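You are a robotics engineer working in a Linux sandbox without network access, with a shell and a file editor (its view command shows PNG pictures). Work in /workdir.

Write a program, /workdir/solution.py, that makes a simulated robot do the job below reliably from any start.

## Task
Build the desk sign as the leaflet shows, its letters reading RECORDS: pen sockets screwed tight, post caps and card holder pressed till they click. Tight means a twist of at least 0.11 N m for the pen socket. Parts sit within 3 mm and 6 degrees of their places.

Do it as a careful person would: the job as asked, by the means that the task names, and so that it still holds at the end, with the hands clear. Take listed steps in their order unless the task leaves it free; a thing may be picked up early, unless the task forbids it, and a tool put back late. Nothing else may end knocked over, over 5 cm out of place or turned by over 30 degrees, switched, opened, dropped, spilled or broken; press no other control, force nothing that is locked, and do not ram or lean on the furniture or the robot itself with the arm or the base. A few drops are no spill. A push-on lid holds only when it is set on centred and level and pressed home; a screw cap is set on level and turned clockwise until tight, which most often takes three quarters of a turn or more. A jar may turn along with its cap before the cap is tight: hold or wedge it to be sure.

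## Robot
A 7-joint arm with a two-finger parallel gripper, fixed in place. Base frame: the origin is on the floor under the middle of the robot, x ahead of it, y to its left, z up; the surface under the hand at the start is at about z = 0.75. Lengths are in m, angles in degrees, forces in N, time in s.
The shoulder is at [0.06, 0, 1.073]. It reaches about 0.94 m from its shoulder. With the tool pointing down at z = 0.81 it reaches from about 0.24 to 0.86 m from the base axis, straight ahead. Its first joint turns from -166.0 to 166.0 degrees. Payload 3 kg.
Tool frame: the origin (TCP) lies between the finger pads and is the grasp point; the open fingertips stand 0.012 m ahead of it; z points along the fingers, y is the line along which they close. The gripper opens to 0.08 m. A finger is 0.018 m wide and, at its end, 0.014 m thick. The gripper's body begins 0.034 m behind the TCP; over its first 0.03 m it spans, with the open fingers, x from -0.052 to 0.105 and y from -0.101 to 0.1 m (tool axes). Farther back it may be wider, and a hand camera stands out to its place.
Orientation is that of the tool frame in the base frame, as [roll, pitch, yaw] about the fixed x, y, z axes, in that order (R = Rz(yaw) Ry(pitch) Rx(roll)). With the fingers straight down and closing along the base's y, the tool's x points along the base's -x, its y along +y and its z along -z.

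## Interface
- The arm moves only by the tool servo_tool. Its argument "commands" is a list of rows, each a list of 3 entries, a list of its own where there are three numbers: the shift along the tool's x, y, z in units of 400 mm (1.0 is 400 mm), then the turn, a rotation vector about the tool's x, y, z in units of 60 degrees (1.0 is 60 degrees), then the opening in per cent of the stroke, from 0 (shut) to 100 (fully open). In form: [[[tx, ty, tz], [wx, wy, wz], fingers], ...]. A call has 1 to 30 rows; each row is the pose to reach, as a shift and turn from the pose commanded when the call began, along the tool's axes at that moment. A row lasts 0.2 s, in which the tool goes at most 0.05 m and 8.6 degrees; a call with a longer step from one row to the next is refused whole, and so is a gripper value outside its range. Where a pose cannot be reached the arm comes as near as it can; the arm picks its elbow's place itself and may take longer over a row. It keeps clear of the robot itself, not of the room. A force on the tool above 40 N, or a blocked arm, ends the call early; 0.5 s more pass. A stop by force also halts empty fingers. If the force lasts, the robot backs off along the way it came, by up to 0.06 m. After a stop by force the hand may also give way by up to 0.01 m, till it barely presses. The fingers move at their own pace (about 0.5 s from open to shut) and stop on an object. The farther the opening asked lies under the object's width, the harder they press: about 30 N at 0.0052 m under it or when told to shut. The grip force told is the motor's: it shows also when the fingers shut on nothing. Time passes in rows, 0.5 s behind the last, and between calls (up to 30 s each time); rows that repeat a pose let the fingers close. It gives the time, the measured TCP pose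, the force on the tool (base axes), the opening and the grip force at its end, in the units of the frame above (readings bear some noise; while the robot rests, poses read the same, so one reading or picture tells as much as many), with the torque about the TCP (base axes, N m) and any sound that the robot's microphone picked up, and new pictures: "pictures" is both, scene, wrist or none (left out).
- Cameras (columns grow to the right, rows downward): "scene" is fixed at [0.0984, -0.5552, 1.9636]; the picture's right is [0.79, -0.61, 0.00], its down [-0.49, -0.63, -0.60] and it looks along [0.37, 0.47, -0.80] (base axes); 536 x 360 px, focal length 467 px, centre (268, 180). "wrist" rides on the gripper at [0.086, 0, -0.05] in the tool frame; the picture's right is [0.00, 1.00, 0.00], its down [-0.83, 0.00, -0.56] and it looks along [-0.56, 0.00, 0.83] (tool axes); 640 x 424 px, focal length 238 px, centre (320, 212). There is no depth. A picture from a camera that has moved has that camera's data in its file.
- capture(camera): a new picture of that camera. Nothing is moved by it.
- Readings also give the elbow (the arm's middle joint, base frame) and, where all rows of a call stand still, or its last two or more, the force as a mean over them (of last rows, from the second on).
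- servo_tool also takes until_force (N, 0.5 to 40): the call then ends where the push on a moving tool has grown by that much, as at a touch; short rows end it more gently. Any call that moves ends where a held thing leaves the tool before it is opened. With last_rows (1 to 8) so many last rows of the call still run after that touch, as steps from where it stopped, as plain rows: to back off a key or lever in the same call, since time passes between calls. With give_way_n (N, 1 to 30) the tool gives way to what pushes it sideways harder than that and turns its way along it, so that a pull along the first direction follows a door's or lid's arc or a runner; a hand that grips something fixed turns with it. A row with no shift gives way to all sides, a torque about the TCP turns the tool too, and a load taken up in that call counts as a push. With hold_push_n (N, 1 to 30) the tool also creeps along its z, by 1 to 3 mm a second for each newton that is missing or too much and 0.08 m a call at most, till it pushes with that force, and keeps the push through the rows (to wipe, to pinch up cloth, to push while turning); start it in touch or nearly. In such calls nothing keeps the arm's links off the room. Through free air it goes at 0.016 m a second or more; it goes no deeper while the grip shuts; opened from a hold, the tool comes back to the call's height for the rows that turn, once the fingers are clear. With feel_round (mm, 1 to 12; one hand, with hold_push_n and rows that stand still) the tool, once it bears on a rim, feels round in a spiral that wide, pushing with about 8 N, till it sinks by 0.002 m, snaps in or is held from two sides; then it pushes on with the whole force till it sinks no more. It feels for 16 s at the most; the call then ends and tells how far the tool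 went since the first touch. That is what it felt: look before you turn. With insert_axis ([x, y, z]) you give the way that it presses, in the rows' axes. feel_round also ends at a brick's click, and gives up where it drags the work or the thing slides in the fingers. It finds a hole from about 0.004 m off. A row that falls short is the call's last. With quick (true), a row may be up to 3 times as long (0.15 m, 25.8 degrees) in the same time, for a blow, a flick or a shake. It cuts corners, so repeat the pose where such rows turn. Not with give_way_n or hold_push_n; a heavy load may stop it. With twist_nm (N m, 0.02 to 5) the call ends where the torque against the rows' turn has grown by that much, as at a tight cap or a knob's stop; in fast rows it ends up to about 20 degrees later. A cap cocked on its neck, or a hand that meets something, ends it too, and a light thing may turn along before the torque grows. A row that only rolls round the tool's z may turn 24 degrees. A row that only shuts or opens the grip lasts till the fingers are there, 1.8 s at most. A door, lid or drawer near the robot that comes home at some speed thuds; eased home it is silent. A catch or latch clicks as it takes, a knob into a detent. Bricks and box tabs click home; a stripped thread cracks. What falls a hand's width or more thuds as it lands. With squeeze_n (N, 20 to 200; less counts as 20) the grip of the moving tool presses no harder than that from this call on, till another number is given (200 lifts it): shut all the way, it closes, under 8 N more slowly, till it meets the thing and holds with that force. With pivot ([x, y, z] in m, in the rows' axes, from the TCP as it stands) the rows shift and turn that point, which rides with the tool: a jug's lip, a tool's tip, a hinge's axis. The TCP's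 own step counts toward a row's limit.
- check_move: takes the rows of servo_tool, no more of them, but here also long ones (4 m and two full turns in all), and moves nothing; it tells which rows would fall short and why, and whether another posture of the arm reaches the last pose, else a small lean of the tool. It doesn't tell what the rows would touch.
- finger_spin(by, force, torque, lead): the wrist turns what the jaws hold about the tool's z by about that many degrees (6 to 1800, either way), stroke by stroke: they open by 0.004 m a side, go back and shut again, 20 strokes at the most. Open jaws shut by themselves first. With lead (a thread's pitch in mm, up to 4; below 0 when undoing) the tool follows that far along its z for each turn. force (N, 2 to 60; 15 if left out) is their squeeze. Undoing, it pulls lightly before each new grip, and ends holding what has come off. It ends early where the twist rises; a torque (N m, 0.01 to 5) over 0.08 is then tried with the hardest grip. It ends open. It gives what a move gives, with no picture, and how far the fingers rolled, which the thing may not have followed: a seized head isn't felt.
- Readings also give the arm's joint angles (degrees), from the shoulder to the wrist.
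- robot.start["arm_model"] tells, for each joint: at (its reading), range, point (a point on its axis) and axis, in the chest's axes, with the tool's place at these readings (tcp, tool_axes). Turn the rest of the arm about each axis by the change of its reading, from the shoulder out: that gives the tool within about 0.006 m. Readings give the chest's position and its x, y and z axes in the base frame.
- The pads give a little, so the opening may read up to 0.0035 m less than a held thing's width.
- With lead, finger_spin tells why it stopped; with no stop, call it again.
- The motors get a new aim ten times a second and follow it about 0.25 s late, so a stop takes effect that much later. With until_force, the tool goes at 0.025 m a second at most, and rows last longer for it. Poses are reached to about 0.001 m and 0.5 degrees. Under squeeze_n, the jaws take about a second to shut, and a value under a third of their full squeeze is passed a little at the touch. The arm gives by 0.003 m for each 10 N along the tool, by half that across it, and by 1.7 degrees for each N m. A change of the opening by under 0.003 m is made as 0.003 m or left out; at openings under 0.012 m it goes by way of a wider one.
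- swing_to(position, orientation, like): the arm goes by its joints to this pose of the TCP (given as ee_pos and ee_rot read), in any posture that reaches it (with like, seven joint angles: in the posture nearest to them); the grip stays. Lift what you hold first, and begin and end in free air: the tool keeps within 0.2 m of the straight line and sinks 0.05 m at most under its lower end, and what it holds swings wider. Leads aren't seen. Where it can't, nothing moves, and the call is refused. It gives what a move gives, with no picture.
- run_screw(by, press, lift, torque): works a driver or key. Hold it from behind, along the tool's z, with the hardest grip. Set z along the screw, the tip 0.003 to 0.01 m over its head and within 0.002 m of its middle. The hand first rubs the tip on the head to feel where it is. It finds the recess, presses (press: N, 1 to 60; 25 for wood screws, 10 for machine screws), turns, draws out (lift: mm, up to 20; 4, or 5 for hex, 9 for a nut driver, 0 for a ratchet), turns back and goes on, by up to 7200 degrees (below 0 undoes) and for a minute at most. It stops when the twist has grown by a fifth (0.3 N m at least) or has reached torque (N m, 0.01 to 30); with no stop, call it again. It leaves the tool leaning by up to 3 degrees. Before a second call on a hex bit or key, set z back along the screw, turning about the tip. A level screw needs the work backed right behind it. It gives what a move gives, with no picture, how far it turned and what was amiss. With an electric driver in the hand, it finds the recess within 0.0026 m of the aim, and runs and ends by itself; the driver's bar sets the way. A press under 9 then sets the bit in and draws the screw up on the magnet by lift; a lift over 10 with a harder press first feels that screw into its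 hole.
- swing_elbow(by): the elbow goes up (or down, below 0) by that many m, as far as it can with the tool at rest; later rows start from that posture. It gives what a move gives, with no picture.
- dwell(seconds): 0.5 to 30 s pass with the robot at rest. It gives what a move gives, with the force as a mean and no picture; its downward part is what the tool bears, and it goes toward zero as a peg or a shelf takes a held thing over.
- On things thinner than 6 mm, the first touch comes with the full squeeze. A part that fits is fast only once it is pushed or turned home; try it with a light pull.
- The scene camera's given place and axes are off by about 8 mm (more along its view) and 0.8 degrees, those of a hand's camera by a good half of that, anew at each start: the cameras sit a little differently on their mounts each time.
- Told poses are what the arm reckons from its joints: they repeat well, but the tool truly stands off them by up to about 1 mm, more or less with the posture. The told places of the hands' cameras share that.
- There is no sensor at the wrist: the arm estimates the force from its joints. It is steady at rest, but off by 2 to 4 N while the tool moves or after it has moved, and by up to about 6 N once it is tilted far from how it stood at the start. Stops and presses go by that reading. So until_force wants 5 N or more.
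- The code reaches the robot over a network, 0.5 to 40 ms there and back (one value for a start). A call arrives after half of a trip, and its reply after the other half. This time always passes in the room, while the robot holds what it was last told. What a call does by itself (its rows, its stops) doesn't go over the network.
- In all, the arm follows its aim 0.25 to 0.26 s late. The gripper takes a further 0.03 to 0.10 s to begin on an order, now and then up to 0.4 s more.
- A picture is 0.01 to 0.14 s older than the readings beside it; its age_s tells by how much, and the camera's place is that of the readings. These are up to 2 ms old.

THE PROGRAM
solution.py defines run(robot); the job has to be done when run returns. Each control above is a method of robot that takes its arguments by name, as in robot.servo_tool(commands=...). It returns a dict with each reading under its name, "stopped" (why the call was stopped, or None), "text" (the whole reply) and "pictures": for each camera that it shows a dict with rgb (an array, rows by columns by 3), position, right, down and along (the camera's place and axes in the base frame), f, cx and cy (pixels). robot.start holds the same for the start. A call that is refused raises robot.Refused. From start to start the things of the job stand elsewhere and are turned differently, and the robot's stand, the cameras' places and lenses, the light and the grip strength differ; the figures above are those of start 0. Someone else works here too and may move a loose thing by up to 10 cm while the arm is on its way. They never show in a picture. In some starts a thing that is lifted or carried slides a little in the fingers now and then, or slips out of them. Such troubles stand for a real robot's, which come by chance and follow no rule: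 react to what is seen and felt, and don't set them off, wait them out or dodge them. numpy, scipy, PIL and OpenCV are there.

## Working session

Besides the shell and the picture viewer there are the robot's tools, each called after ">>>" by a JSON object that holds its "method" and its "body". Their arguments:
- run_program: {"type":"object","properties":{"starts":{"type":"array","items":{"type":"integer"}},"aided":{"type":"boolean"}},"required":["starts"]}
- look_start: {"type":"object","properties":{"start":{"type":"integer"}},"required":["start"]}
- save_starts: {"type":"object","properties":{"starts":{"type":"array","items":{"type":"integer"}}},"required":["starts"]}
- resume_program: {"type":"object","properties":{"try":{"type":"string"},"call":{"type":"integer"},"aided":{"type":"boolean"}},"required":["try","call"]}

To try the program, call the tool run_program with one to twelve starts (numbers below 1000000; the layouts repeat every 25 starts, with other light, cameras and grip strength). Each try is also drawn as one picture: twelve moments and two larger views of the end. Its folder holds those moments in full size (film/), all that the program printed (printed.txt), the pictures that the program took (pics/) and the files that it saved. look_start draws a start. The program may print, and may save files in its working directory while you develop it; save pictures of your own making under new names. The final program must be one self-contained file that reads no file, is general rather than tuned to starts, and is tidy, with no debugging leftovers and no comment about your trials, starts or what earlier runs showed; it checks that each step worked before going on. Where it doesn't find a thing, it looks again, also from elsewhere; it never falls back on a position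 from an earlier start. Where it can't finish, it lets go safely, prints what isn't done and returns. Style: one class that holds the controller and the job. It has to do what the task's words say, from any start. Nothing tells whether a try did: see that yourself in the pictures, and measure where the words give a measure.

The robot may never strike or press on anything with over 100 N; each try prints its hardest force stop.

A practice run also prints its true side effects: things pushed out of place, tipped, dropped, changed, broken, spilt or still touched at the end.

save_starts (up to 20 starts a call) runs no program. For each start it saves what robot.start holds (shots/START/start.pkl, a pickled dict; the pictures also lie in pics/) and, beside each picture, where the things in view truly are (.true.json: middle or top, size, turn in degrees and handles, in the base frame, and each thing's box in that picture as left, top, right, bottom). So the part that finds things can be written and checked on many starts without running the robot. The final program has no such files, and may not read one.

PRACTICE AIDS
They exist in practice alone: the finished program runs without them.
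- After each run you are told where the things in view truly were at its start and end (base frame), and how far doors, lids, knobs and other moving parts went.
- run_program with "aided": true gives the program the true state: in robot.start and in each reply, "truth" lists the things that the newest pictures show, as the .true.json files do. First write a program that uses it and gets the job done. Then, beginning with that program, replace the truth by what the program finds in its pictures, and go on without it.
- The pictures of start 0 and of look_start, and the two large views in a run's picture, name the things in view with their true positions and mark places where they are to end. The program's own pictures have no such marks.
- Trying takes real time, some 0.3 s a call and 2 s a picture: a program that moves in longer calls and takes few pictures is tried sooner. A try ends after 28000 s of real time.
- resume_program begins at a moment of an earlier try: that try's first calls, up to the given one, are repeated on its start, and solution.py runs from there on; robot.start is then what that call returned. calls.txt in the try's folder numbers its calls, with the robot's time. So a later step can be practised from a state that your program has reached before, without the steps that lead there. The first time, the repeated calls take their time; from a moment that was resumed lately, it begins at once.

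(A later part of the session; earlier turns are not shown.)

```bash
cd /workdir; sed -n 1,340p src/j_job.py
```

```text
    # ------------------------------------------------------------ planning

    def cheapest(self, thing, tools, openings, costs, may_clear):
        """The best of some poses for taking a thing: its number, its cost and the things in its way."""
        near = [other for other in self.things if may_clear and other is not thing and other not in self.seated.values()
                and norm(middle(other) - middle(thing)) < 0.3]
        world, bother = self.world(thing, *near), np.array([np.inf] + [other.bother for other in near])[:, None]
        for T in self.failed:
            costs = costs + 2 * ((norm((tools - T)[:, :3, 3]) < 15 * MM) & (np.einsum('nij,ij->n', tools[:, :3, :3], T[:3, :3]) > 2.9))
        best, order = Record(cost=np.inf, number=0), np.argsort(costs)
        for some in np.split(order, range(1000, len(order), 1000)):
            if costs[some[0]] >= best.cost:
                break
            strains = self.strains(tools[some], openings[some], world, [boxes_of(other) for other in near])
            total = costs[some] + np.minimum(strains, bother).sum(0)
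            k = total.argmin()
            if total[k] < best.cost:
                best = Record(cost=total[k], number=some[k], T=inverse(thing.T) @ tools[some[k]], opening=openings[some[k]],
                              in_the_way=list(itertools.compress(near, strains[1:, k] > bother[1:, 0])))
        return best

    def plan(self, thing, seat, freely):
        """The grip to take a thing by, with its next rest unless it can go straight to the seat.

        Freely, the grip may also be askew, or need other parts to be cleared away first.
        """
        kind, options = thing.kind, grips(thing.kind)
        seating = 6 * slant_cost(options.T, seat.most_tilt if seat else 95)
        if seat:
            some, openings = np.isfinite(seating), np.broadcast_to(options.width + PLAY, seating.shape)
            seating[some] += self.strain(self.plinth.T @ seat.T @ options.T[some], openings[some], self.world(thing))
        to_go, then, stops = ways_home(kind, seating.min(0), bool(seat))
        thing.T = squared_up(thing)
        tools = thing.T @ options.T
        stop = max(stops, key=lambda stop: stop.side.T[2, :3] @ thing.T[2, :3])
        same = [side for side in steady_sides(kind) if ((side.T @ kind.twins)[:, 2, :3] @ stop.side.T[2, :3]).max() > 0.9]
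        again = REGRIP * thing.laid * bool(seat)       # what it costs more to lay it down as it lies now
        costs = slant_cost(tools, 65, 0.4) + to_go + [again * bool(rest and rest.side in same) for rest in then]
        best = self.cheapest(thing, tools.reshape(-1, 4, 4), np.tile(options.width + PLAY, len(tools)), costs.ravel(), freely)
        best.then, best.rough = then[best.number % len(then)], False
        if freely and best.cost > stop.cost + ASKEW + 1 and self.sunk(thing) < 5 * MM:
            tools, openings, askew = rough_grips(thing)
            rough = self.cheapest(thing, tools, openings, askew + stop.cost + ASKEW + again, True)
            if rough.cost < best.cost:
                best, rough.then, rough.rough = rough, stop, True
        best.least = costs.min()
        return best

    def slides(self, thing):
        """The ways to slide a part over what it rests on."""
        boxes, world, centre = boxes_of(thing), self.world(thing), middle(thing)
        if self.sunk(thing) > 3 * MM or np.ptp(corners(boxes)[:, 2]) > 60 * MM:
            return
        opening = max(np.sort(thing.kind.size)[1] - 26 * MM, 0) * (thing.kind is not PLATE)

        def room(by):
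            return clearance(moved_boxes(pose(by + 3 * MM * UP)[None], boxes), world, 0)[0]

        def strain(tools, by):
            return self.strain(shifted(tools, by + 3 * MM * UP), opening, world, 7 * MM, 2 * MM)

        for poses, risk, ways, rakes in sliding_holds(thing):
            lever = (poses[:, :3, 3] + FINGERTIP * poses[:, :3, 2] - centre) @ (thing.T[:3, 2] * [1, 1, 0])
            first = risk + strain(poses, 0) + (tilt_of(poses) / 45) ** 2 + (lever / 0.015) ** 2
            for way in ways:
                tools, costs = poses, first
                for by in np.arange(0.02, 0.11, 0.02)[:, None] * way:
                    tools, costs = tools[np.isfinite(costs)], costs[np.isfinite(costs)]
                    if (not len(tools) or room(by) < room(0) - 1.5 * MM
                            or np.ptp(self.level(centre + np.outer([0, 1], by + 0.015 * way))) > 2 * MM):
                        break
                    costs = costs + 0.4 + strain(tools, by) / 3
                    yield Record(cost=SLIDE + costs.min(), things=[thing], by=by, tool=tools[costs.argmin()],
                                 opening=opening, rakes=rakes, in_the_way=[])

    def tray_slide(self, tray, by):
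        """The way to draw a tray with the open fingers on its bare top, or to push it back by its front."""
        things, pushed = [tray] + self.load(tray), by @ self.site[:3, 1] > 0
        tools = bearing_on(place(tray.T, grid(80, 20, [TRAY_TOP])), [0])
        if pushed:
            tools = np.array([tray.T @ hand((x, -0.138, FINGERTIP + 4 * MM), yaw, tilt)
                              for x in (0, -0.03, 0.03) for yaw in (90, -90) for tilt in (0, -15, 15)])
        costs = SLIDE + norm(by) / 0.1 + norm((tools - tray.T)[:, :2, 3]) / 0.1
        for shift, world in ((0 * by, self.world()), (by, self.world(*things))):
            costs += self.strain(shifted(tools, shift + 8 * MM * UP), WIDE, world, 7 * MM, 4 * MM)
        swept = moved_boxes(np.array([pose(share * by) for share in (0.5, 1)]), boxes_of(tray)[:1])
        in_the_way = [other for other in self.things + [self.plinth]
                      if other not in things and clearance(swept, boxes_of(other), 5 * MM).min() < 5 * MM]
        return Record(cost=costs.min() + sum(other.bother for other in in_the_way), things=things,
                      by=by, tool=tools[costs.argmin()], opening=WIDE, rakes=pushed, in_the_way=in_the_way)

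    def next_move(self, thing, seat, freely, trays=(), far_sighted=False):
        """The best way to get at a thing: a grip, or a slide of it or of one of the trays to make room.

        Far-sighted, a slide of the thing may also just make room for another.
        """
        best = self.plan(thing, seat, freely)
        least = best.least
        if best.cost < least + SLIDE + 0.5:
            return best
        moves = list(self.slides(thing))
        moves += [self.tray_slide(tray, -by * self.site[:3, 1]) for tray in trays for by in (0.12, 0.17)
                  if tray not in self.drawn and norm(middle(tray) - middle(thing)) < 0.3]
        for move in sorted(moves, key=lambda move: move.cost):
            if move.cost + least < best.cost:
                poses = [other.T for other in move.things]
                shift_all(move.things, move.by)
                last = move.things[0] is thing and not far_sighted
                move.cost += (self.plan(thing, seat, False) if last else self.next_move(thing, seat, True)).cost
                for other, T in zip(move.things, poses):
                    other.T = T
                best = min(best, move, key=lambda move: move.cost)
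        return best

    # ------------------------------------------------------------ taking and putting down

    def set_fingers(self, opening, **options):
        self.opening = min(opening, WIDE)
        self.send([self.tool] * 2, **options)

    def aim(self, thing, grip):
        """The hand's pose for a grip, its fingers level where they nearly are."""
        T = thing.T @ grip.T
        return spun(T, T[:3, 3], unit(np.cross(T[:3, 1], UP)), np.degrees(T[2, 1])) if abs(T[2, 1]) < 0.05 else T

    def take(self, thing, grip, label=None):
        kind, world = thing.kind, self.world(thing)
        tool = self.aim(thing, grip)
        spare = clearance(moved_boxes(tool[None], finger_boxes(grip.opening)), world[1:], 6 * MM)[0]
        self.opening = min(grip.opening + 2 * max(spare - 2 * MM, 0), WIDE)
        away = way_out(tool)
        above = corners(boxes_of(thing))[:, 2].max() - tool[2, 3] + 28 * MM
        self.travel(shifted(tool, above * away))
        self.make_sure_of(thing, self.snap())
        if label and turn_right_way(thing, label)[1]:
            raise Trouble(f'the {kind.name} is the other way round')
        tool = self.aim(thing, grip)
        if np.isinf(tightness(tool[None], grip.opening, world, least=-1.5 * MM)[0]) or postures(self.arm, [tool])[1] < 1:
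            raise Trouble(f'the {kind.name} has moved')
        self.settle(shifted(tool, (above - 10 * MM) * away), 1 * MM, 1)
        if all(self.creep(tool, force, 4 * MM) and norm((tool - self.tool)[:3, 3]) > 3 * MM for force in (9, 6)):
            self.rise(above)
            self.forget(thing)
            raise Trouble(f'the fingers met something at the {kind.name}')
        self.refit(thing, self.snap(), 4)
        self.settle(self.aim(thing, grip), 1.2 * MM, 1)
        self.set_fingers(0, squeeze_n=kind.squeeze)
        thing.width = min(face.width for face in kind.faces) if grip.rough else grip.opening - PLAY
        if not thing.width - 4.5 * MM < self.gap < grip.opening - PLAY + 2 * MM:
            self.forget(thing)
            raise Trouble(f'the fingers did not close on the {kind.name}')
        thing.in_hand = thing.gripped = self.between_fingers(inverse(self.tool) @ thing.T, kind)
        self.held, thing.felt = thing, False
        self.lift()

    def lift(self):
        """Lifts the held thing out of what it stands in; a pen is righted first, or it would jam."""
        thing, low = self.held, self.tool
        if leans_in_hole(thing.kind, thing.T):
            self.settle(shifted(leaning(thing.kind, thing.T), 2 * MM * UP) @ inverse(thing.in_hand), 1 * MM, 1)
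        self.rise(self.sunk(thing) + 12 * MM, 8 * MM)
        if self.reply['ft_force'][2] < -7:
            self.creep(shifted(self.tool, (low - self.tool)[2, 3] * UP), 15, 3 * MM)
            self.let_go()
            raise Trouble(f'the {thing.kind.name} is stuck')
        self.sidestep()

    def sidestep(self):
        """Takes the hand and what it holds out from under anything that overhangs them."""
        steps = grid(9, 9)
        columns = np.array([shifted(self.tool, step + lift * UP) for step in steps for lift in np.arange(0, 0.1, 0.01)])
        gaps = clearance(moved_boxes(columns, self.movers()), self.world(), 6 * MM).reshape(len(steps), -1)
        here = gaps[len(steps) // 2]
        if here.min() < min(here[0] - 0.5 * MM, 4 * MM):
            self.settle(shifted(self.tool, steps[(gaps.min(1) - 0.01 * norm(steps)).argmax()]), 1 * MM, 1)

    def between_fingers(self, seen, kind):
        """A part's pose in the hand once the pads have squared and centred it."""
        faces = [face for face in kind.faces if abs(face.width - 1.5 * MM - self.gap) < 3.5 * MM]
        if not faces:
            return seen
        frames = seen @ np.vstack([kind.twins @ face.frame for face in faces])
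        frame = frames[np.abs(frames[:, 1, 1]).argmax()]
        T = nudged(seen, np.r_[0, 0, 0, np.cross(frame[:3, 1], [0, np.sign(frame[1, 1]), 0])], place(seen, kind.centre))
        return shifted(T, [0, -place(T, kind.centre)[1], 0])

    def sunk(self, thing):
        """How far a thing has to rise to be out of what it stands in."""
        boxes, world = boxes_of(thing), self.world(thing, *[top for top in self.fixtures if top.kind is LEAFLET])
        lifts = np.arange(0, 0.07, 0.002)
        gaps = clearance(moved_boxes(np.array([pose(lift * UP) for lift in lifts]), boxes), world, MM)
        return lifts[np.argmax(gaps > 0)]

    def check_hold(self, view):
        """Fits the held thing's pose in the hand to a picture; it may have turned or slid, but hardly upward."""
        thing, axes = self.held, self.tool[:3, :3]
        kind, blockers, gripped = thing.kind, self.blockers(thing), self.tool @ thing.gripped

        def risen(T):
            return max(((T - gripped) @ inverse(thing.gripped))[2, 3] - 2 * MM, 0) / 0.03
        T, match = sighted(kind, thing.T, view, blockers, (3, 0.3, 0.5) if thing.felt else (1, 0.3, 1.5), (0.5, 1.5, 0.5), axes)
        found = [(match - risen(T), match, T)]
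        across = unit(np.cross(middle(thing) - view.T[:3, 3], axes[:, 1]))
        shifts = np.vstack([np.outer(np.arange(-8, 8.1, 0.6), way) for way in (across, UP)]) * MM
        starts = [(thing.T, 30), (gripped, 3)] + [(shifted(thing.T, -sag * MM * UP), 9) for sag in (12, 24, 36)]
        for start, swing in starts if found[0][0] < 0.8 else ():
            turns = [spun(start, self.tool[:3, 3], axes[:, 1], angle) for angle in range(-swing, swing + 1, 3)]
            start = best_start(kind, turns, [view], blockers, shifts, 120, kind.wobble > 1)[0]
            other, match = sighted(kind, start, view, blockers, (3, 0.3, 4), (0.5, 10, 0.5), axes)
            moved = norm(turn_between(T, other)) / 200 + norm((other - T)[:3] @ [*kind.centre, 1]) / 0.2
            found.append((match - risen(other) - moved - 0.06 - 0.1 * thing.felt, match, other))
        _, thing.score, thing.T = max(found, key=lambda fitted: fitted[0])
        thing.in_hand, thing.felt = inverse(self.tool) @ thing.T, False
        read(thing, view, blockers)

    def square_up(self):
        """Stands the held plate on the free desk, which levels it, and grips it anew as high as at first."""
        thing, world = self.held, self.world()
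        thing.in_hand = thing.gripped
        stands = np.array([pose(spot) @ turn('z', heading(thing.T[:3, 0])) for spot in self.free_spots(400)[:40]])
        tools = stands @ inverse(thing.in_hand)
        cost = self.strain(tools, WIDE / 2, world) + np.arange(len(tools)) / 10
        cost[clearance(moved_boxes(stands, thing.kind.boxes), world[1:], 20 * MM) < 20 * MM] = np.inf
        if np.isinf(cost.min()):
            raise Trouble(f'there is no room to stand the {thing.kind.name}')
        tool = tools[cost.argmin()]
        self.rise(0.04)
        self.travel(shifted(tool, 0.09 * UP))
        self.creep(shifted(tool, 30 * MM * UP), 15, 4 * MM)
        self.creep(shifted(tool, -6 * MM * UP), 15, 1.5 * MM)
        self.ease_off()
        self.set_fingers(self.gap + 8 * MM)
        self.creep(tool, 9, 3 * MM)
        self.set_fingers(0)
        self.feel_slide(self.site[2, 3])
        self.rise(0.02)
        self.check_hold(self.snap())
        thing.gripped = thing.in_hand

    def feel_slide(self, height):
        """Takes it that the held thing has slid in the fingers, as it bears with its pose at this height."""
        thing = self.held
        thing.T = self.tool @ thing.in_hand
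        thing.T = shifted(thing.T, (height - thing.T[2, 3]) * UP)
        thing.in_hand, thing.felt = inverse(self.tool) @ thing.T, True

    def carry(self, goal, room):
        """Takes the held thing to a pose with some room under it, the last of the way down by feel."""
        tool = goal @ inverse(self.held.in_hand)
        if not same_pose(tool, self.tool, 10, 8):
            self.travel(shifted(tool, SAG * UP), 6 * MM)
        if self.creep(tool, 9, 4 * MM):
            self.feel_slide(goal[2, 3] - room)
            self.rise(room, 8 * MM)
        else:
            self.settle(tool, 1 * MM)

    def let_go(self):
        self.ease_off()
        thing, self.held = self.held, None
        thing.T = self.tool @ thing.in_hand
        self.set_fingers(self.gap + PLAY + 1.5 * MM)
        self.rise(max(corners(boxes_of(thing))[:, 2].max() - self.tool[2, 3], 0) + 30 * MM, 10 * MM)

    def slide(self, move):
        """Draws a part or a tray along with the fingertips."""
        thing, tool, self.opening = move.things[0], move.tool, move.opening
        is_tray, before = thing in self.trays, middle(thing)
        self.travel(shifted(tool, 25 * MM * UP), 1 * MM)
        if not is_tray:
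            self.make_sure_of(thing, self.snap())
            tool = shifted(tool, middle(thing) - before)
        self.settle(shifted(tool, 15 * MM * UP), 1 * MM, 1)
        if move.rakes:
            self.creep(tool, 9, 3 * MM)
            end = shifted(self.tool, move.by + 4 * MM * unit(move.by))
            for _ in range(12 if is_tray else 1):       # a tray may catch on the desk, and come free again
                left = norm((end - self.tool)[:3, 3])
                if not self.creep(end, 12, (1.5 if is_tray else 3) * MM) or norm((end - self.tool)[:3, 3]) > left - 1 * MM:
                    break
            shift_all(move.things, move.by)
        elif self.creep(shifted(tool, -6 * MM * UP), 5, 1 * MM):
            push = dict(hold_push_n=22 if is_tray else 7, insert_axis=(-self.tool[2, :3]).tolist())
            self.send([self.tool] * 6, **push)
            self.send(waypoints(self.tool, shifted(self.tool, move.by), stride=6 * MM), **push)
            shift_all(move.things, move.by)
        self.rise(0.05)
        if is_tray:
            self.drawn.setdefault(thing, before)
            self.follow_up(thing, [self.look_near(thing.T, (0, 0, 0), (0, -40, 260))])
        else:
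            self.make_sure_of(thing, self.snap(), 20)

    def free_spots(self, reach):
        """Points of the desk up to reach (mm) aside: first those with room that are well in front and handy."""
        x, y = np.mgrid[-reach:reach + 1:40, -260:141:40].reshape(2, -1) * MM
        spots = place(self.site, np.c_[x, y, 0 * x])
        room = np.minimum(point_gaps(spots, self.world()[1:]).min(1), 0.09)
        cramped = np.maximum(0.56 - norm(spots[:, :2]), 0) + 0.15 * (y > -0.16)
        return spots[np.argsort(cramped - room + 0.02 * norm(spots - self.tool[:3, 3]) + (room < 0.05))]

    def resting_place(self, rest, reach):
        """Where on the free desk to let the held thing go, turned for the next grip, and how it then rests."""
        thing, world, opening = self.held, self.world(), self.gap + PLAY
        _, side, flat = lay_down(thing, rest.side)
        best = (np.inf, None)
        for rank, spot in enumerate(self.free_spots(reach)[:120:2]):
            stands = pose(spot) @ spins(15)
            tools = stands @ side @ inverse(thing.in_hand)
            cost = self.strain(tools, opening, world, 4 * MM, -2 * MM) / 2 + rank / 4
            cost += np.array([norm(turn_between(self.tool, T)) for T in tools]) / 180
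            cost += np.minimum(self.strain(stands @ rest.side.T @ rest.grip, opening, world), 20)
            best = min(best, (cost.min(), stands[cost.argmin()]), key=lambda pair: pair[0])
            if best[0] < rank / 4 + 1:
                break
        if best[1] is None:
            raise Trouble(f'the {thing.kind.name} cannot be put down so')
        return best[1] @ side, best[1] @ flat

    def put_aside(self, rest, reach=400):
        """Puts the held thing down on the free desk."""
        thing = self.held
        for _ in range(3):
            goal, flat = self.resting_place(rest, reach)
            self.carry(shifted(goal, 14 * MM * UP), 14 * MM)
            self.check_hold(self.snap())
            if norm(turn_between(thing.T, goal)) < 6:
                break
        self.creep(shifted(goal, 6 * MM * UP) @ inverse(thing.in_hand), 9, 4 * MM)
        self.creep(shifted(goal, -12 * MM * UP) @ inverse(thing.in_hand), 6, 0.7 * MM)
        flat = shifted(flat, (middle(thing) - place(flat, thing.kind.centre)) * [1, 1, 0])
        self.let_go()
        thing.T, thing.laid = flat, thing.laid + 1
        self.make_sure_of(thing, self.snap())

    # ------------------------------------------------------------ seating

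    def seat_seen(self, seat, view):
        """The seat's pose as a picture from close by shows it."""
```

```bash
cd /workdir; sed -n 341,660p src/j_job.py
```

```text
        T, hosts = self.plinth.T @ seat.T, [self.seated[host] for host in seat.hosts]
        if hosts:
            for host in hosts:
                self.refit(host, view, 4)
            off = [(host.T - self.plinth.T @ place_of.T)[:3, 3] for host, place_of in zip(hosts, seat.hosts)]
            return shifted(T, np.clip(np.mean(off, 0), -MM, MM) * [1, 1, 0])
        near = norm(PLINTH.edges[:, :3] - seat.T[:3, 3]) < 0.06
        rims = make_shape([PLINTH.edges[near]], [PLINTH.boxes])
        blockers = boxes_of(*self.things)
        blockers[:, 3, :3] += 1.5 * MM
        return fit(rims, self.plinth.T, [view], blockers, (1, 1, 0.01, 0.01, 0.01, 0.01), (3, 2, 2))[0] @ seat.T

    def bring_over(self, seat):
        """Holds the thing just over its seat; gives the thing's pose when it is in."""
        thing, checked, squared = self.held, False, False
        tools = self.plinth.T @ seat.T @ thing.kind.twins @ inverse(thing.in_hand)
        cost = self.strain(tools, self.gap + PLAY, self.world(), 4 * MM, -1 * MM)
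        cost += np.array([norm(turn_between(self.tool, T)) for T in tools]) / 240
        cost += norm(((tools @ CAMERA) - self.plinth.T)[:, :2, 3]) / 0.1
        cost[1:] += 4 * (thing.kind in (PLATE, PACK))       # these keep their fronts to the front
        if not np.isfinite(cost.min()):
            raise Trouble(f'the {thing.kind.name} cannot be seated as it is held')
        twin = thing.kind.twins[cost.argmin()]
        goal = self.plinth.T @ seat.T @ twin
        over = (seat.depth + 14 * MM) * UP
        for _ in range(5):
            self.carry(shifted(goal, over), 14 * MM)
            view = self.snap()
            self.check_hold(view)
            if thing.kind is PLATE and not squared and (thing.score < 0.5 or not same_pose(thing.in_hand, thing.gripped, 2, 1.3)):
                self.square_up()
                squared = True
                continue
            if self.follow_up(self.plinth, [view], False) < 0.3 and not checked:
                self.check_plinth()
                goal, checked = self.plinth.T @ seat.T @ twin, True
                continue
            goal = self.seat_seen(seat, view) @ twin
            if same_pose(shifted(goal, over), thing.T, 3, 3):
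                return goal
        raise Trouble(f'the {thing.kind.name} does not come over its seat')

    def insert(self, seat, proud=0.0):
        """Sets the held thing into its seat, but for so many mm; gives the hand's pose when it is home."""
        thing, bottom = self.held, np.inf
        for feel in (2.5, 4, 5):
            goal = self.bring_over(seat)
            tool, sank = goal @ inverse(thing.in_hand), False
            self.settle(shifted(tool, (seat.depth + 4 * MM) * UP), 0.4 * MM, 2)
            self.creep(shifted(tool, -6 * MM * UP))
            if (self.tool - tool)[2, 3] > (proud + 1.5) * MM:
                sank = self.send([self.tool] * 3, hold_push_n=10, feel_round=feel, insert_axis=(-self.tool[2, :3]).tolist())
                self.creep(shifted(self.tool, ((tool - self.tool)[2, 3] - 2 * MM) * UP))
            short = (self.tool - tool)[2, 3]
            if -4.5 * MM < short < (proud + 2) * MM:
                return tool
            if sank and abs(self.tool[2, 3] - bottom) < 1 * MM and seat.how == 'insert' and thing.kind is not PLATE:
                self.feel_slide(goal[2, 3])
                return self.tool
            bottom = self.tool[2, 3] if sank else np.inf
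            if short > seat.depth + 1.5 * MM and thing.kind is not PLATE:
                self.feel_slide(goal[2, 3] + seat.depth)
            self.rise(max(goal[2, 3] + seat.depth - thing.T[2, 3], 0) + 14 * MM, 8 * MM)
            if thing.kind is PLATE:
                self.square_up()
        raise Trouble(f'the {thing.kind.name} does not go in')

    def press(self, seat):
        """Sets the held thing on its seat and presses it till it clicks."""
        thing, self.clicked = self.held, False
        self.insert(seat, 3)
        self.send([self.tool] * 12, hold_push_n=30)
        if not self.clicked:
            self.let_go()
            top = shifted(self.tool, place(self.plinth.T @ seat.T, thing.kind.size * UP) + FINGERTIP * UP - self.tool[:3, 3])
            self.set_fingers(0)
            self.travel(hand(top[:3, 3] + 10 * MM * UP, yaw_and_lean(top)[0]), 1 * MM)
            self.creep(shifted(self.tool, -14 * MM * UP))
            self.send([self.tool] * 12, hold_push_n=30)
            if not self.clicked:
                self.creep(shifted(self.tool, -4 * MM * UP), 12, 0.5 * MM)
            self.rise(0.04)
        if not self.clicked:
            raise Trouble(f'the {thing.kind.name} did not click')
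        self.fastened.add(seat)

    def screw(self, seat):
        """Sets the held thing on its stud and turns it till it is tight."""
        thing, tool = self.held, self.insert(seat, 4.5)
        self.settle(shifted(tool, (self.tool - tool)[2, 3] * UP), 0.7 * MM, 1)
        self.send([self.tool] * 5, hold_push_n=3)
        self.held, thing.T, rolled = None, self.plinth.T @ seat.T, 0
        for _ in range(3):
            self.note(self.robot.finger_spin(by=1080, force=15, torque=0.16, lead=1.25))
            rolled += self.reply.get('fingers rolled', 0)
            if self.reply['stopped']:
                break
        self.opening = self.gap
        self.rise(0.05, 10 * MM)
        self.check_plinth()
        if rolled < 1000 or rolled > 3000:
            self.forget(thing)
            raise Trouble(f'the {thing.kind.name} did not take the thread')
        self.fastened.add(seat)

    def misfit(self, thing, seat):
        """How far a part is from its seat, as a share of what the leaflet allows."""
        goal = self.plinth.T @ seat.T
        angle = min(norm(turn_between(thing.T, T)) for T in goal @ thing.kind.twins)
        if thing.kind.round:
            angle = np.degrees(np.arccos(min(thing.T[2, 2], 1)))
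        return max(norm(middle(thing) - place(goal, thing.kind.centre)) / (3 * MM), angle / 6)

    def is_home(self, thing, seat):
        """Whether a part stands well enough in its seat; the more often a pen was set, the more it may lean."""
        allowed = 0.6 + 0.05 * self.tried[seat] if thing.kind.wobble > 1 else 0.7
        return seat.how == 'insert' and self.misfit(thing, seat) < allowed

    def see_lean(self, pen, seat):
        """Finds from two sides how a pen leans against the rim of its socket."""
        kind, goal, blockers = pen.kind, self.plinth.T @ seat.T, self.blockers(pen)
        views = [self.snap(), self.look_near(goal, (0, 0, 80), (0, -100, 190))]
        T = best_start(kind, leanings(kind, goal), views, blockers, grid(1.5, 1.5), 120)[0]
        T = fit(kind, T, views, blockers, (1, 1, 0.3, 3, 3, 1))[0]
        pen.T = shifted(T, (goal - T)[:3] @ [*kind.pivot, 1] + 0.8 * MM * unit(T[:3, 2] * [1, 1, 0]))

    def sits(self, thing, seat, view):
        """Whether a picture shows the part in its seat."""
        self.follow_up(self.plinth, [view], False)
        thing.T = self.plinth.T @ seat.T
        seen = self.refit(thing, view, 6) and self.misfit(thing, seat) < 2
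        if not (seen and thing.kind.wobble > 1):
            thing.T = self.plinth.T @ seat.T
        return seen

    def seat_held(self, seat):
        """Brings the held thing home, lets it go and sees that it sits."""
        thing = self.held
        self.tried[seat] += 1
        getattr(self, seat.how)(seat)
        self.seated[seat] = thing
        if self.held:
            self.let_go()
        if seat in self.fastened:
            thing.T = self.plinth.T @ seat.T
        elif not (self.sits(thing, seat, self.snap())
                  or any(self.sits(thing, seat, view) for view in self.look_round(middle(thing), 80, 240, 3))):
            self.forget(thing)
            raise Trouble(f'the {thing.kind.name} does not seem to sit')
        elif thing.kind.wobble > 1:
            self.see_lean(thing, seat)
            if not self.is_home(thing, seat):
                del self.seated[seat]

    def handle(self, thing, seat):
        """Brings a thing one step nearer to its seat or, with no seat, out of the way."""
        kind, move = thing.kind, self.next_move(thing, seat, bool(seat), self.trays * bool(seat))
        for slack in (0, 1.5 * MM, 3 * MM) if seat else ():
            if not np.isfinite(move.cost):
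                self.slack = slack
                move = self.next_move(thing, seat, True, self.trays, True)
        if not np.isfinite(move.cost):
            thing.bother = np.inf
            if seat:
                self.forget(thing)
            raise Trouble(f'there is no room to take the {kind.name}')
        if move.in_the_way:
            self.handle(move.in_the_way[0], None)
        elif hasattr(move, 'by'):
            self.slide(move)
        else:
            self.failed.append(thing.T @ move.T)
            self.take(thing, move, seat.label if seat and len(kind.ways) > 1 and (kind.tells or kind.prints) else None)
            self.failed.pop()
            if move.then:
                self.put_aside(move.then, 400 if seat else 120)
            else:
                self.seat_held(seat)

    def work_on(self, seat):
        self.slack = 0.0
        if self.held and self.held.kind is seat.kind:
            self.seat_held(seat)
            return
        thing = self.choose(seat)
        if self.is_home(thing, seat):
            self.seated[seat] = thing
        else:
            self.handle(thing, seat)

    def loose(self, kind):
        return [thing for thing in self.things if thing.kind is kind and thing not in self.seated.values()]

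    def choose(self, seat):
        """A loose part for the seat, known well enough to be taken."""
        kind = seat.kind
        if kind is LETTER or not self.loose(kind) or self.last in self.lost[-1:]:
            self.seek(kind)
        loose = self.loose(kind)
        if not loose:
            raise Trouble(f'no {kind.name} is to be seen')
        if kind is LETTER:
            self.last = self.choose_letter(loose, seat)
            return self.last
        if self.last not in loose:
            self.last = min(loose, key=lambda thing: self.plan(thing, seat, False).cost if len(loose) > 1 else 0)
            if kind.hides_itself:
                self.look_again(self.last)
        thing = self.last
        if len(kind.ways) > 1 and (kind.tells or kind.prints):
            self.inspect(thing, lambda: turn_right_way(thing)[0] > 0.3)
            turn_right_way(thing)
        return thing

    def choose_letter(self, loose, seat):
        """The block that reads as the seat's letter, with all the open seats in mind."""
        seats = [seat] + [other for other in SEATS if other.kind is LETTER and other not in (seat, *self.seated)]
        for _ in range(len(loose)):
            worth = np.array([[thing.evidence[:, LETTER.labels.index(other.label)].max() for other in seats] for thing in loose])
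            worth[:, 0] = np.where(worth[:, 0] > 1, 1.05, 1) * worth[:, 0]
            rows, columns = linear_sum_assignment(-worth)
            thing = loose[rows[columns.argmin()]]
            if self.last in loose and LETTER.labels[self.last.evidence.max(0).argmax()] == seat.label:
                thing = self.last

            def sure():
                best = thing.evidence.max(0)
                return (turn_right_way(thing, seat.label)[0] > 0.6
                        and best[LETTER.labels.index(seat.label)] > max(np.sort(best)[-2] + 0.6, 1.0))
            self.inspect(thing, sure)
            if sure():
                return thing
            if thing.evidence.max() < 1:
                if any(alike(thing, other) for other in self.lost):
                    self.handle(thing, None)
                else:
                    self.forget(thing)
                break
        raise Trouble(f'no letter reads {seat.label}')

    def recover(self):
        """Gets the hand clear after some trouble, and empty if what it holds can be put down."""
        thing = self.held
        if not thing:
            self.set_fingers(self.gap + 6 * MM)
            self.rise(np.clip(DESK + 0.13 - self.tool[2, 3], 0, 0.04))
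            return
        self.rise(self.sunk(thing) + 10 * MM, 8 * MM)
        if thing.kind is PLATE:     # it could not be taken up again if it fell flat
            return
        stops = ways_home(thing.kind, np.zeros(len(grips(thing.kind).cost)), False)[2]
        self.put_aside(min(stops, key=lambda rest: lay_down(thing, rest.side)[0]))

    def attempt(self, step, *details):
        """Does a step, and recovers if it goes wrong."""
        for action in (lambda: step(*details), self.recover):
            try:
                return action()
            except (Trouble, self.robot.Refused) as trouble:
                print(trouble)

    def look_over(self):
        """Looks the sign over from the front; what isn't seen in its seat is no longer taken for home."""
        views = self.tour([((0.6 * x, 0), (x, -130)) for x in (120, 0, -120)], 250)
        self.follow_up(self.plinth, views)
        self.review(views)

    def open_seats(self):
        return [seat for seat in SEATS if seat not in self.seated]

    def build(self):
        """Works through the leaflet till each part is seen to be home, or a seat has had its tries."""
        tries = dict.fromkeys(SEATS, 15)
        for _ in range(3):
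            while self.open_seats():
                seat = self.open_seats()[0]
                if tries[seat] <= 0:
                    return
                self.attempt(self.work_on, seat)
                tries[seat] -= 1 if self.loose(seat.kind) else 3
            self.attempt(self.look_over)
            if not self.open_seats():
                return

    def push_back(self, tray):
        """Slides a tray back to where it stood."""
        by = self.drawn[tray] - middle(tray)
        if norm(by) > 15 * MM:
            move = self.tray_slide(tray, by * min(0.175 / norm(by), 1))
            if not np.isfinite(move.cost) or move.in_the_way:
                raise Trouble('a tray cannot be pushed back')
            self.slide(move)

    def leave(self):
        """Sets down what the hand still holds, and takes the hand clear of the desk."""
        if self.held:
            self.travel(shifted(self.tool, self.free_spots(400)[0] + 0.15 * UP - self.tool[:3, 3]))
            self.creep(shifted(self.tool, -0.16 * UP), stride=4 * MM)
            self.let_go()
        self.travel(self.site @ hand((0, -0.2, 0.25), 90))

    def run(self):
        try:
            self.find_plinth()
            self.survey()
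        except (Trouble, self.robot.Refused) as trouble:
            print(trouble)
        else:
            self.build()
            for tray in 2 * list(self.drawn) * (not self.held):
                self.attempt(self.push_back, tray)
            self.attempt(self.leave)
        undone = [f'{seat.kind.name} {seat.label}'.strip() for seat in self.open_seats()]
        print('not done: ' + ', '.join(undone) if undone else 'the sign is built')


def run(robot):
    SignBuilder(robot).run()
```

```bash
cd /workdir; cat src/e_arm.py src/h_motion.py
```

```text
# ---------------------------------------------------------------- the arm

CAMERA = pose((0.086, 0, -0.05)) @ turn('y', -34.2) @ turn('z', 90)     # on the hand, as told
FINGERTIP, WIDE = 12 * MM, 80 * MM
STRAIGHT = 30       # the elbow's angle at which the arm is all but stretched
HAND_BODY = np.vstack([
    box((-22, 22), (-102, 102), (-50, -34)), box((-27, 27), (-102, 102), (-70, -50)),
    box((-33, 33), (-102, 102), (-105, -70)), box((-45, 45), (-92, 92), (-155, -100)),
    box((-53, -20), (-32, 32), (-85, -43)), box((25, 85), (-9, 9), (-92, -58)), box((-17, 17), (-12, 12), (-28, 1), CAMERA)])
SHUT_FINGERS = np.vstack([box((-wide, wide), side * np.array(y), z) for side in (-1, 1) for wide, y, z in (
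    (9.5, (0, 14.7), (-13, 12.3)), (11, (2.5, 21), (-21, -9)), (11, (2.5, 27), (-40, -21)))])
FACING = np.array([1.0, 0.0, 0.0])
OPEN_FINGERS = make_shape(      # their lines that face the camera, by y and z, and the side that is paler
    [edge_rows([9, side * y0, z0], [9, side * y1, z1], FACING, FACING, HOLLOW, (0, side * paler, 0), 1.5)
     for side in (-1, 1) for y0, z0, y1, z1, paler in (
         (49.3, -5, 49.3, 9, 1), (54.4, -5, 54.4, 9, -1), (40.5, 9.7, 54, 9.7, 0), (47.4, -5.9, 40, -12.3, 1), (56.3, -6, 65, -19.5, -1))],
    [block(18, 108, -20, 10)])


def finger_boxes(gap):
    """The fingers at an opening, or at each of a list of openings."""
    boxes = np.tile(SHUT_FINGERS, np.shape(gap) + (1, 1, 1))
    boxes[..., 1, 3] += np.multiply.outer(gap, np.sign(SHUT_FINGERS[:, 1, 3])) / 2
    return boxes


def arm_model(start):
    """The joints' axes and the tool's pose at the start readings, in the base frame."""
    model = start['arm_model']
    chest = pose(start['chest position'], Rotation.from_matrix(np.array(start['chest axes']).T).as_matrix())
    tool = pose(model['tcp'], Rotation.from_matrix(np.array(model['tool_axes']).T).as_matrix())
    axes = unit(np.array(model['axis'])) @ chest[:3, :3].T
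    return Record(axes=axes, points=place(chest, model['point']), tool=chest @ tool,
                  skews=np.cross(axes[:, None], -np.eye(3)),
                  angles=np.array(model['at']), limits=np.array(model['range']).T)


def forward(arm, q):
    """For a stack of joint angles: the tool's poses, the joints' axes and points on them."""
    R, p = np.tile(np.eye(3), (len(q), 1, 1)), np.zeros((len(q), 3))
    axes, points = [], []
    for angle, axis, K, point in zip(np.radians(q - arm.angles).T, arm.axes, arm.skews, arm.points):
        axes.append(R @ axis)
        points.append(R @ point + p)
        R = R @ (np.eye(3) + np.sin(angle)[:, None, None] * K + (1 - np.cos(angle))[:, None, None] * (K @ K))
        p = points[-1] - R @ point
    T = np.tile(np.eye(4), (len(q), 1, 1))
    T[:, :3, :3], T[:, :3, 3] = R, p
    return T @ arm.tool, np.stack(axes, 1), np.stack(points, 1)


def follow(arm, q, paths):
    """The joint angles along paths (step, path, 4, 4) with the least joint motion, and the miss."""
    q, trail, miss = np.array(q, float), [], 0.0
    for goals in paths:
        for _ in range(3):
            T, axes, points = forward(arm, q)
            error = np.c_[goals[:, :3, 3] - T[:, :3, 3],
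                          0.5 * np.cross(T[:, :3, :3], goals[:, :3, :3], axis=1).sum(2)]
            J = np.concatenate([np.cross(axes, T[:, None, :3, 3] - points), axes], 2)
            step = (J @ np.linalg.solve(J.swapaxes(1, 2) @ J + 1e-4 * np.eye(6), error[..., None]))[..., 0]
            q = q + np.degrees(step) / np.maximum(np.abs(step).max(1, keepdims=True) / np.radians(25), 1)
            q[:, 3] = np.maximum(q[:, 3], STRAIGHT)
        trail.append(q)
        miss = np.maximum(miss, norm(error))
    return np.array(trail), miss


def joint_room(arm, q):
    """How many degrees the joints are from their ends, and elbow and wrist from being straight."""
    room = np.minimum(q - arm.limits[0], arm.limits[1] - q).min(-1)
    return np.minimum(room, np.minimum(q[..., 3] - STRAIGHT, q[..., 5] - 6))


def arm_clearance(arm, q, boxes):
    """The least gap of the forearm and wrist, taken as balls, to the boxes."""
    T, axes, points = forward(arm, q)
    elbow, wrist, along, side = points[:, 3], points[:, 4], axes[:, 4], axes[:, 5]
    housing = [T[:, :3, 3] - back * T[:, :3, 2] for back in (0.16, 0.19, 0.22, 0.245)]
    balls = [(elbow, 0.10), (wrist - 0.33 * along, 0.08), (wrist - 0.25 * along, 0.07), (wrist, 0.058),
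             ((wrist + housing[1]) / 2, 0.06)] + [(centre, 0.052) for centre in housing]
    balls += [(wrist + 0.072 * side - back * along, 0.058) for back in (0, 0.06, 0.12, 0.18)]
    centres, radii = zip(*balls)
    return (point_gaps(np.stack(centres, 1), boxes).min(2) - radii).min(1)


def yaw_and_lean(T):
    """A hand pose as the yaw of the upright hand and the turn that then leans it."""
    axis = np.cross(-UP, T[:3, 2])
    lean = unit(axis) * np.arctan2(norm(axis), -T[2, 2])
    yaw = heading(-Rotation.from_rotvec(-lean).apply(T[:3, 0]))
    return yaw, turn('z', -yaw)[:3, :3] @ lean


def blend(A, B, shares, long_way=False):
    """Poses between two poses of the hand: straight in place, even in yaw and in lean."""
    (yaw_a, lean_a), (yaw_b, lean_b) = yaw_and_lean(A), yaw_and_lean(B)
    swing = wrap(yaw_b - yaw_a)
    swing -= long_way * np.copysign(360, swing)
    shares = np.asarray(shares, float)[:, None]
    R = (Rotation.from_rotvec((yaw_a + shares * swing) * UP, degrees=True)
         * Rotation.from_rotvec(lean_a + shares * (lean_b - lean_a)) * Rotation.from_rotvec([0, np.pi, 0]))
    out = np.tile(np.eye(4), (len(shares), 1, 1))
    out[:, :3, :3], out[:, :3, 3] = R.as_matrix(), A[:3, 3] + shares * (B[:3, 3] - A[:3, 3])
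    return out


def waypoints(A, B, long_way=False, stride=0.035, swing=7.0):
    """The poses from A (left out) to B, at most stride and swing apart."""
    rough = blend(A, B, np.linspace(0, 1, 9), long_way)
    angle = 8 * max(norm(turn_between(a, b)) for a, b in zip(rough, rough[1:]))
    count = max(1, int(np.ceil(max(norm(B[:3, 3] - A[:3, 3]) / stride, angle / swing))))
    return blend(A, B, np.arange(1, count + 1) / count, long_way)


def postures(arm, tools):
    """Joint angles for each tool pose with the elbow up, and how much room the joints have."""
    paths, seeds = [], []
    for T in tools:
        bearing = heading(T[:3, 3] - arm.points[0])
        yaw = bearing + np.clip(wrap(yaw_and_lean(T)[0] - bearing - 45), -160, 160) + 45
        seeds.append([bearing, 25, 0, 120, 0, 35, bearing - yaw])
        paths.append(blend(hand(T[:3, 3], yaw), T, [0, 0, 0.2, 0.4, 0.6, 0.8, 1, 1]))
    paths = np.array(paths).swapaxes(0, 1)
    q = follow(arm, seeds, paths[:-1])[0][-1]
    (q,), miss = follow(arm, q, paths[-1:])
    q = wrap(q - arm.limits.mean(0)) + arm.limits.mean(0)
    return q, np.where(miss < 0.002, joint_room(arm, q), -99)


# ---------------------------------------------------------------- the controller and the job

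TOUR = [((0, -170), (0, -230)), ((-230, -130), (-200, -230)), ((-380, -90), (-400, -200)), ((-380, 80), (-410, 0)),
        ((-380, 170), (-390, 180)), ((-280, 170), (-280, 170)), ((-260, 50), (-230, -10)), ((260, 50), (230, -10)),
        ((280, 190), (270, 180)), ((380, 190), (380, 190)), ((380, 60), (410, 0)), ((380, -90), (400, -190)),
        ((230, -110), (200, -200))]     # seen from the plinth (mm): where the camera looks, and from where
SAG = 25 * MM       # how far a carried part may have slid down in the fingers unnoticed


class Trouble(Exception):
    """A step did not go as it should."""


class SignBuilder:
    def __init__(self, robot):
        self.robot = robot
        self.arm = arm_model(robot.start)
        self.opening = WIDE                 # what the fingers were last told
        self.mount = np.eye(4)              # the camera's true pose, from its told one
        self.site = None                    # where the plinth stood at first
        self.plinth, self.trays = None, []
        self.drawn = {}                     # the trays that were drawn forward, with where they stood
        self.fixtures = []                  # plinth, trays and leaflet
        self.things = []                    # the parts, as far as they are found
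        self.held = None
        self.seated = {}                    # by seat, the parts that are home
        self.tried = Counter()              # by seat, how often a part was brought to it
        self.fastened = set()               # the seats where a part was screwed tight or clicked
        self.lost = []                      # the parts that weren't where they seemed to be
        self.failed = []                    # the poses of the hand in which it failed to take a part
        self.last = None                    # the part that was handled last
        self.slack = 0.0                    # how much of the margin round things is given up in a tight place
        self.clicked = False
        self.chance = np.random.default_rng(0)
        self.gains = np.ones(3)             # what makes the camera's colours true
        self.note(robot.start)

    # ------------------------------------------------------------ moving

    def note(self, reply):
        self.reply, self.gap = reply, reply['finger_gap']
        self.joints = np.array(reply['joint angles'])
        self.clicked |= any(sound in str(reply.get('heard')) for sound in ('click', 'snap'))
        self.tool = pose(reply['ee_pos'], Rotation.from_euler('xyz', reply['ee_rot'], degrees=True).as_matrix())
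        if self.held:
            self.held.T = self.tool @ self.held.in_hand

    def send(self, poses, **options):
        """One call that takes the hand through the poses; gives why it stopped early, if so."""
        steps = inverse(self.tool) @ np.array(poses)
        turns = Rotation.from_matrix(steps[:, :3, :3]).as_rotvec(degrees=True)
        rows = [[(step[:3, 3] / 0.4).tolist(), (angle / 60).tolist(), float(100 * self.opening / WIDE)]
                for step, angle in zip(steps, turns)]
        self.note(self.robot.servo_tool(commands=rows, **options))
        if self.held and self.gap < max(self.held.width - 4.5 * MM, 1 * MM):
            thing, self.held = self.held, None
            self.forget(thing)
            raise Trouble(f'the {thing.kind.name} slipped out')
        return self.reply['stopped']

    def settle(self, goal, within, tries=2):
        """Takes up what the hand is off its goal."""
        for _ in range(tries):
            if not same_pose(goal, self.tool, within / MM, within / MM / 2):
                self.send([*waypoints(self.tool, goal), goal])

    def follow_path(self, path):
        for k in range(0, len(path), 22):
            some = path[k:k + 22]
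            if self.send([*some, some[-1]]):
                raise Trouble(f"the arm was {self.reply['stopped']}")
            if norm((some[-1] - self.tool)[:3, 3]) > 15 * MM:
                raise Trouble('the arm fell short')

    def creep(self, goal, force=7, stride=1.5 * MM, **options):
        """Goes slowly to the goal; tells whether it met something on the way."""
        path = waypoints(self.tool, goal, stride=stride, swing=1.0)
        return any(self.send(path[k:k + 30], until_force=force, **options) for k in range(0, len(path), 30))

    def ease_off(self):
        """Takes back the push with which the hand bears down."""
        if self.reply['ft_force'][2] > 4:
            self.send([shifted(self.tool, 0.45 * MM * self.reply['ft_force'][2] * UP)] * 2)

    def rise(self, by, stride=0.02):
        self.ease_off()
        self.follow_path(waypoints(self.tool, shifted(self.tool, by * UP), stride=stride))

    def blockers(self, *left_out):
        """The boxes of everything that stands on the desk or is in the hand."""
        things = [thing for thing in self.fixtures + self.things if thing not in left_out]
        return np.vstack([moved_boxes(self.site, SURROUNDINGS[1:]), boxes_of(*things)])

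    def world(self, *left_out):
        """The boxes that the hand has to keep clear of: also under the caps, and where a lost part was."""
        eaves = [moved_boxes(thing.T, block(25, 25, -64, 0)) for thing in self.seated.values() if thing.kind is CAP]
        ghosts = [thing for kind in filter(self.missing, PARTS)
                  for thing in [thing for thing in self.lost if thing.kind is kind][-self.missing(kind):]]
        boxes = np.vstack([self.blockers(self.held, *left_out), boxes_of(*ghosts), *eaves])
        boxes[:, 3, :3] = np.maximum(boxes[:, 3, :3] - self.slack, 2.5 * MM)
        return np.vstack([moved_boxes(self.site, SURROUNDINGS[:1]), boxes])

    def haze(self, less=0):
        """The layer over the desk in which parts that aren't found may stand."""
        height = max([70] + [kind.size[2] / MM + 30 for kind in filter(self.missing, PARTS)])
        return block(3000, 3000, 0, height - less, self.site)

    def load_boxes(self):
        return moved_boxes(self.held.in_hand, self.held.kind.boxes) if self.held else NO_BOXES

    def movers(self):
        """The boxes of the hand and of what it holds, in the tool's frame."""
        return np.vstack([HAND_BODY, finger_boxes(max(self.gap, self.opening)), self.load_boxes()])

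    def crossings(self, goal):
        """The stops on the ways across to a goal: level ones from low to high, then ones that draw a stretched arm in."""
        ends = (self.tool, goal)
        for height in max(goal[2, 3], self.tool[2, 3]) + np.array([0, 1, 2, 3, 4, 5, 6, 8, 10, 13, 16, 20]) * 0.015:
            a, b = (shifted(T, (height - T[2, 3]) * UP) for T in ends)
            yield [a, b]
            yield [a, *(hand(T[:3, 3], yaw_and_lean(T)[0]) for T in (a, b)), b]
        for lifts, height in itertools.product(itertools.product((0.09, 0.04, 0), repeat=2), (0.2, 0.3)):
            a, b = (shifted(T, lift * UP) for T, lift in zip(ends, lifts))
            drawn_in = [T[:2, 3] * min(0.7 / norm(T[:2, 3]), 1) for T in ends]
            yield [a, *(hand([*p, DESK + height], yaw_and_lean(T)[0]) for p, T in zip(drawn_in, ends)), b]

    def route(self, goal):
        """The first way up and across that is clear and within the joints' range; it ends over the goal."""
        world, movers, haze, sagged = self.world(), self.movers(), NO_BOXES, NO_BOXES
        if norm((goal - self.tool)[:2, 3]) > 0.12:
            haze, sagged = self.haze(), moved_boxes(pose(-SAG * self.tool[2, :3]), self.load_boxes())
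        for stops, long_way in itertools.product(self.crossings(goal), (False, True)):
            legs = [(p, q, 2 * k == len(stops)) for k, (p, q) in enumerate(zip([self.tool, *stops], stops))]
            if all(clearance(moved_boxes(waypoints(p, q, long_way and main, 0.015), np.vstack([movers, sagged]) if main else movers),
                             np.vstack([world, haze]) if main else world, 8 * MM).min() >= 8 * MM for p, q, main in legs[1:]):
                path = [T for p, q, main in legs if not np.allclose(p, q, atol=1e-4) for T in waypoints(p, q, long_way and main)]
                trail, miss = follow(self.arm, [self.joints], np.array([*path, *waypoints(stops[-1], goal)])[:, None])
                room = joint_room(self.arm, np.vstack([self.joints, trail[:, 0]]))
                if miss < 0.003 and room.min() >= min(0, room[0] - 0.5) and arm_clearance(self.arm, trail[:, 0], world).min() > 0:
                    return path
        return None

    def raise_elbow(self):
        """Brings the elbow back up where it has drifted aside."""
        upright = postures(self.arm, [self.tool])[0]
        sunk = forward(self.arm, upright)[2][0, 3, 2] - forward(self.arm, self.joints[None])[2][0, 3, 2]
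        if sunk > 0.015:
            self.note(self.robot.swing_elbow(by=float(sunk)))

    def regroup(self):
        """Takes the hand to the front of the desk, and the arm into its usual posture if it has turned over."""
        if abs(self.joints[2]) > 90:
            shoulder = self.arm.points[0]
            high = hand(shoulder + 0.53 * unit((self.tool[:3, 3] - shoulder) * [1, 1, 0]), yaw_and_lean(self.tool)[0])
            self.follow_path(self.route(high) or [])
            if norm((high - self.tool)[:2, 3]) < 15 * MM:
                self.note(self.robot.swing_to(position=self.reply['ee_pos'], orientation=self.reply['ee_rot'],
                                              like=postures(self.arm, [self.tool])[0][0].tolist()))
        self.follow_path(self.route(self.site @ hand((0, -0.2, 0.25), 90)) or [])
        self.raise_elbow()

    def travel(self, goal, within=2 * MM):
        path = self.route(goal)
        if path is None:
            self.regroup()
            path = self.route(goal)
        if path is None:
            raise Trouble('the arm has no clear way there')
        if norm((goal - self.tool)[:2, 3]) > 0.05 or norm(turn_between(self.tool, goal)) > 20:
            self.follow_path(path)
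            self.raise_elbow()
            path = []
        over = path[-1] if path else self.tool
        self.follow_path(path + list(waypoints(over, goal)) * bool(norm((goal - over)[:3, 3]) > 1 * MM))
        self.settle(goal, within)

    def strains(self, tools, opening, world, others, *room):
        """What each pose of the hand costs: in the world and for the joints, then by each of the others."""
        costs = np.zeros((1 + len(others), len(tools)))
        costs[0], opening = tightness(tools, opening, world, *room), np.broadcast_to(opening, len(tools))
        free = np.flatnonzero(np.isfinite(costs[0]))
        if len(free):
            rough = (tools[free, :3] * [20, 20, 20, 100]).round().reshape(len(free), -1)
            _, some, like = np.unique(rough + 0.0, axis=0, return_index=True, return_inverse=True)
            q, spare = postures(self.arm, tools[free[some]])
            above = follow(self.arm, q, [shifted(tools[free[some]], 0.05 * k * UP) for k in (1, 2)])[0][-1]
            spare = np.minimum(spare, joint_room(self.arm, above))
            costs[0, free] += np.where(spare > 4, 2 * np.maximum(1 - spare / 20, 0) ** 2, np.inf)[like.ravel()]
            for cost, boxes in zip(costs, [world, *others]):
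                cost[free] += np.where(arm_clearance(self.arm, q, boxes) > 8 * MM, 0, np.inf)[like.ravel()]
            for cost, boxes in zip(costs[1:], others):
                cost[free] += tightness(tools[free], opening[free], boxes, *room)
        return costs

    def strain(self, tools, opening, world, *room):
        return self.strains(tools, opening, world, [], *room)[0]

    # ------------------------------------------------------------ looking

    def snap(self):
        view = make_view(self.robot.capture(camera='wrist')['pictures']['wrist'], self.tool, self.gap)
        view.T, view.gains = view.told @ self.mount, self.gains
        return view

    def look_at(self, point, eye, yaw=None, tilt=-15):
        """A picture of the point from the eye, or from as near to it as the hand gets."""
        inward = unit((self.arm.points[0] - eye) * [1, 1, 0])
        moves = np.array([back * inward + up * UP for back in (0, 0.03, 0.06, 0.1, 0.15)
                          for up in (0, 0.025, 0.05, 0.08, 0.12)])
        now = yaw_and_lean(self.tool)[0] if yaw is None else yaw
        angles = np.array(list(itertools.product(range(-180, 180, 15), range(-30, 31, 15))))
        tools = np.tile([hand((0, 0, 0), now + a, b) for a, b in angles], (len(moves), 1, 1, 1))
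        tools[..., :3, 3] = eye + moves[:, None] - (tools @ CAMERA)[..., :3, 3]
        sight = unit(np.einsum('mi,maij->maj', point - eye - moves, (tools @ CAMERA)[..., :3, :3]))
        cost = (norm(moves)[:, None] / 0.03 + (norm(sight - unit(np.array([0, -0.15, 1]))) / 0.4) ** 4
                + np.abs(angles[:, 0]) / (120 if yaw is None else 30) + np.abs(angles[:, 1] - tilt) / 30)
        world = self.world()
        cost += 5 * np.array([hidden(eye + move, point[None], world, -2 * MM) for move in moves])
        order = np.argsort(cost.ravel())[:1500]
        tools, cost = tools.reshape(-1, 4, 4)[order], cost.ravel()[order]
        world = np.vstack([world, self.haze(40)])
        best = (np.inf, None)
        for k in range(0, len(cost), 50):
            if cost[k] < best[0]:
                total = cost[k:k + 50] + self.strain(tools[k:k + 50], WIDE, world, 20 * MM, 10 * MM)
                best = min(best, (total.min(), k + total.argmin()), key=lambda pair: pair[0])
        if best[1] is None:
            raise Trouble('the hand cannot get a look there')
        if not self.held:
            self.opening = WIDE
        self.travel(tools[best[1]], 6 * MM)
        return self.snap()

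    def look_near(self, frame, point, eye, **how):
        """As look_at, with the places in mm in some frame."""
        return self.look_at(place(frame, np.array(point) * MM), place(frame, np.array(eye) * MM), **how)
```

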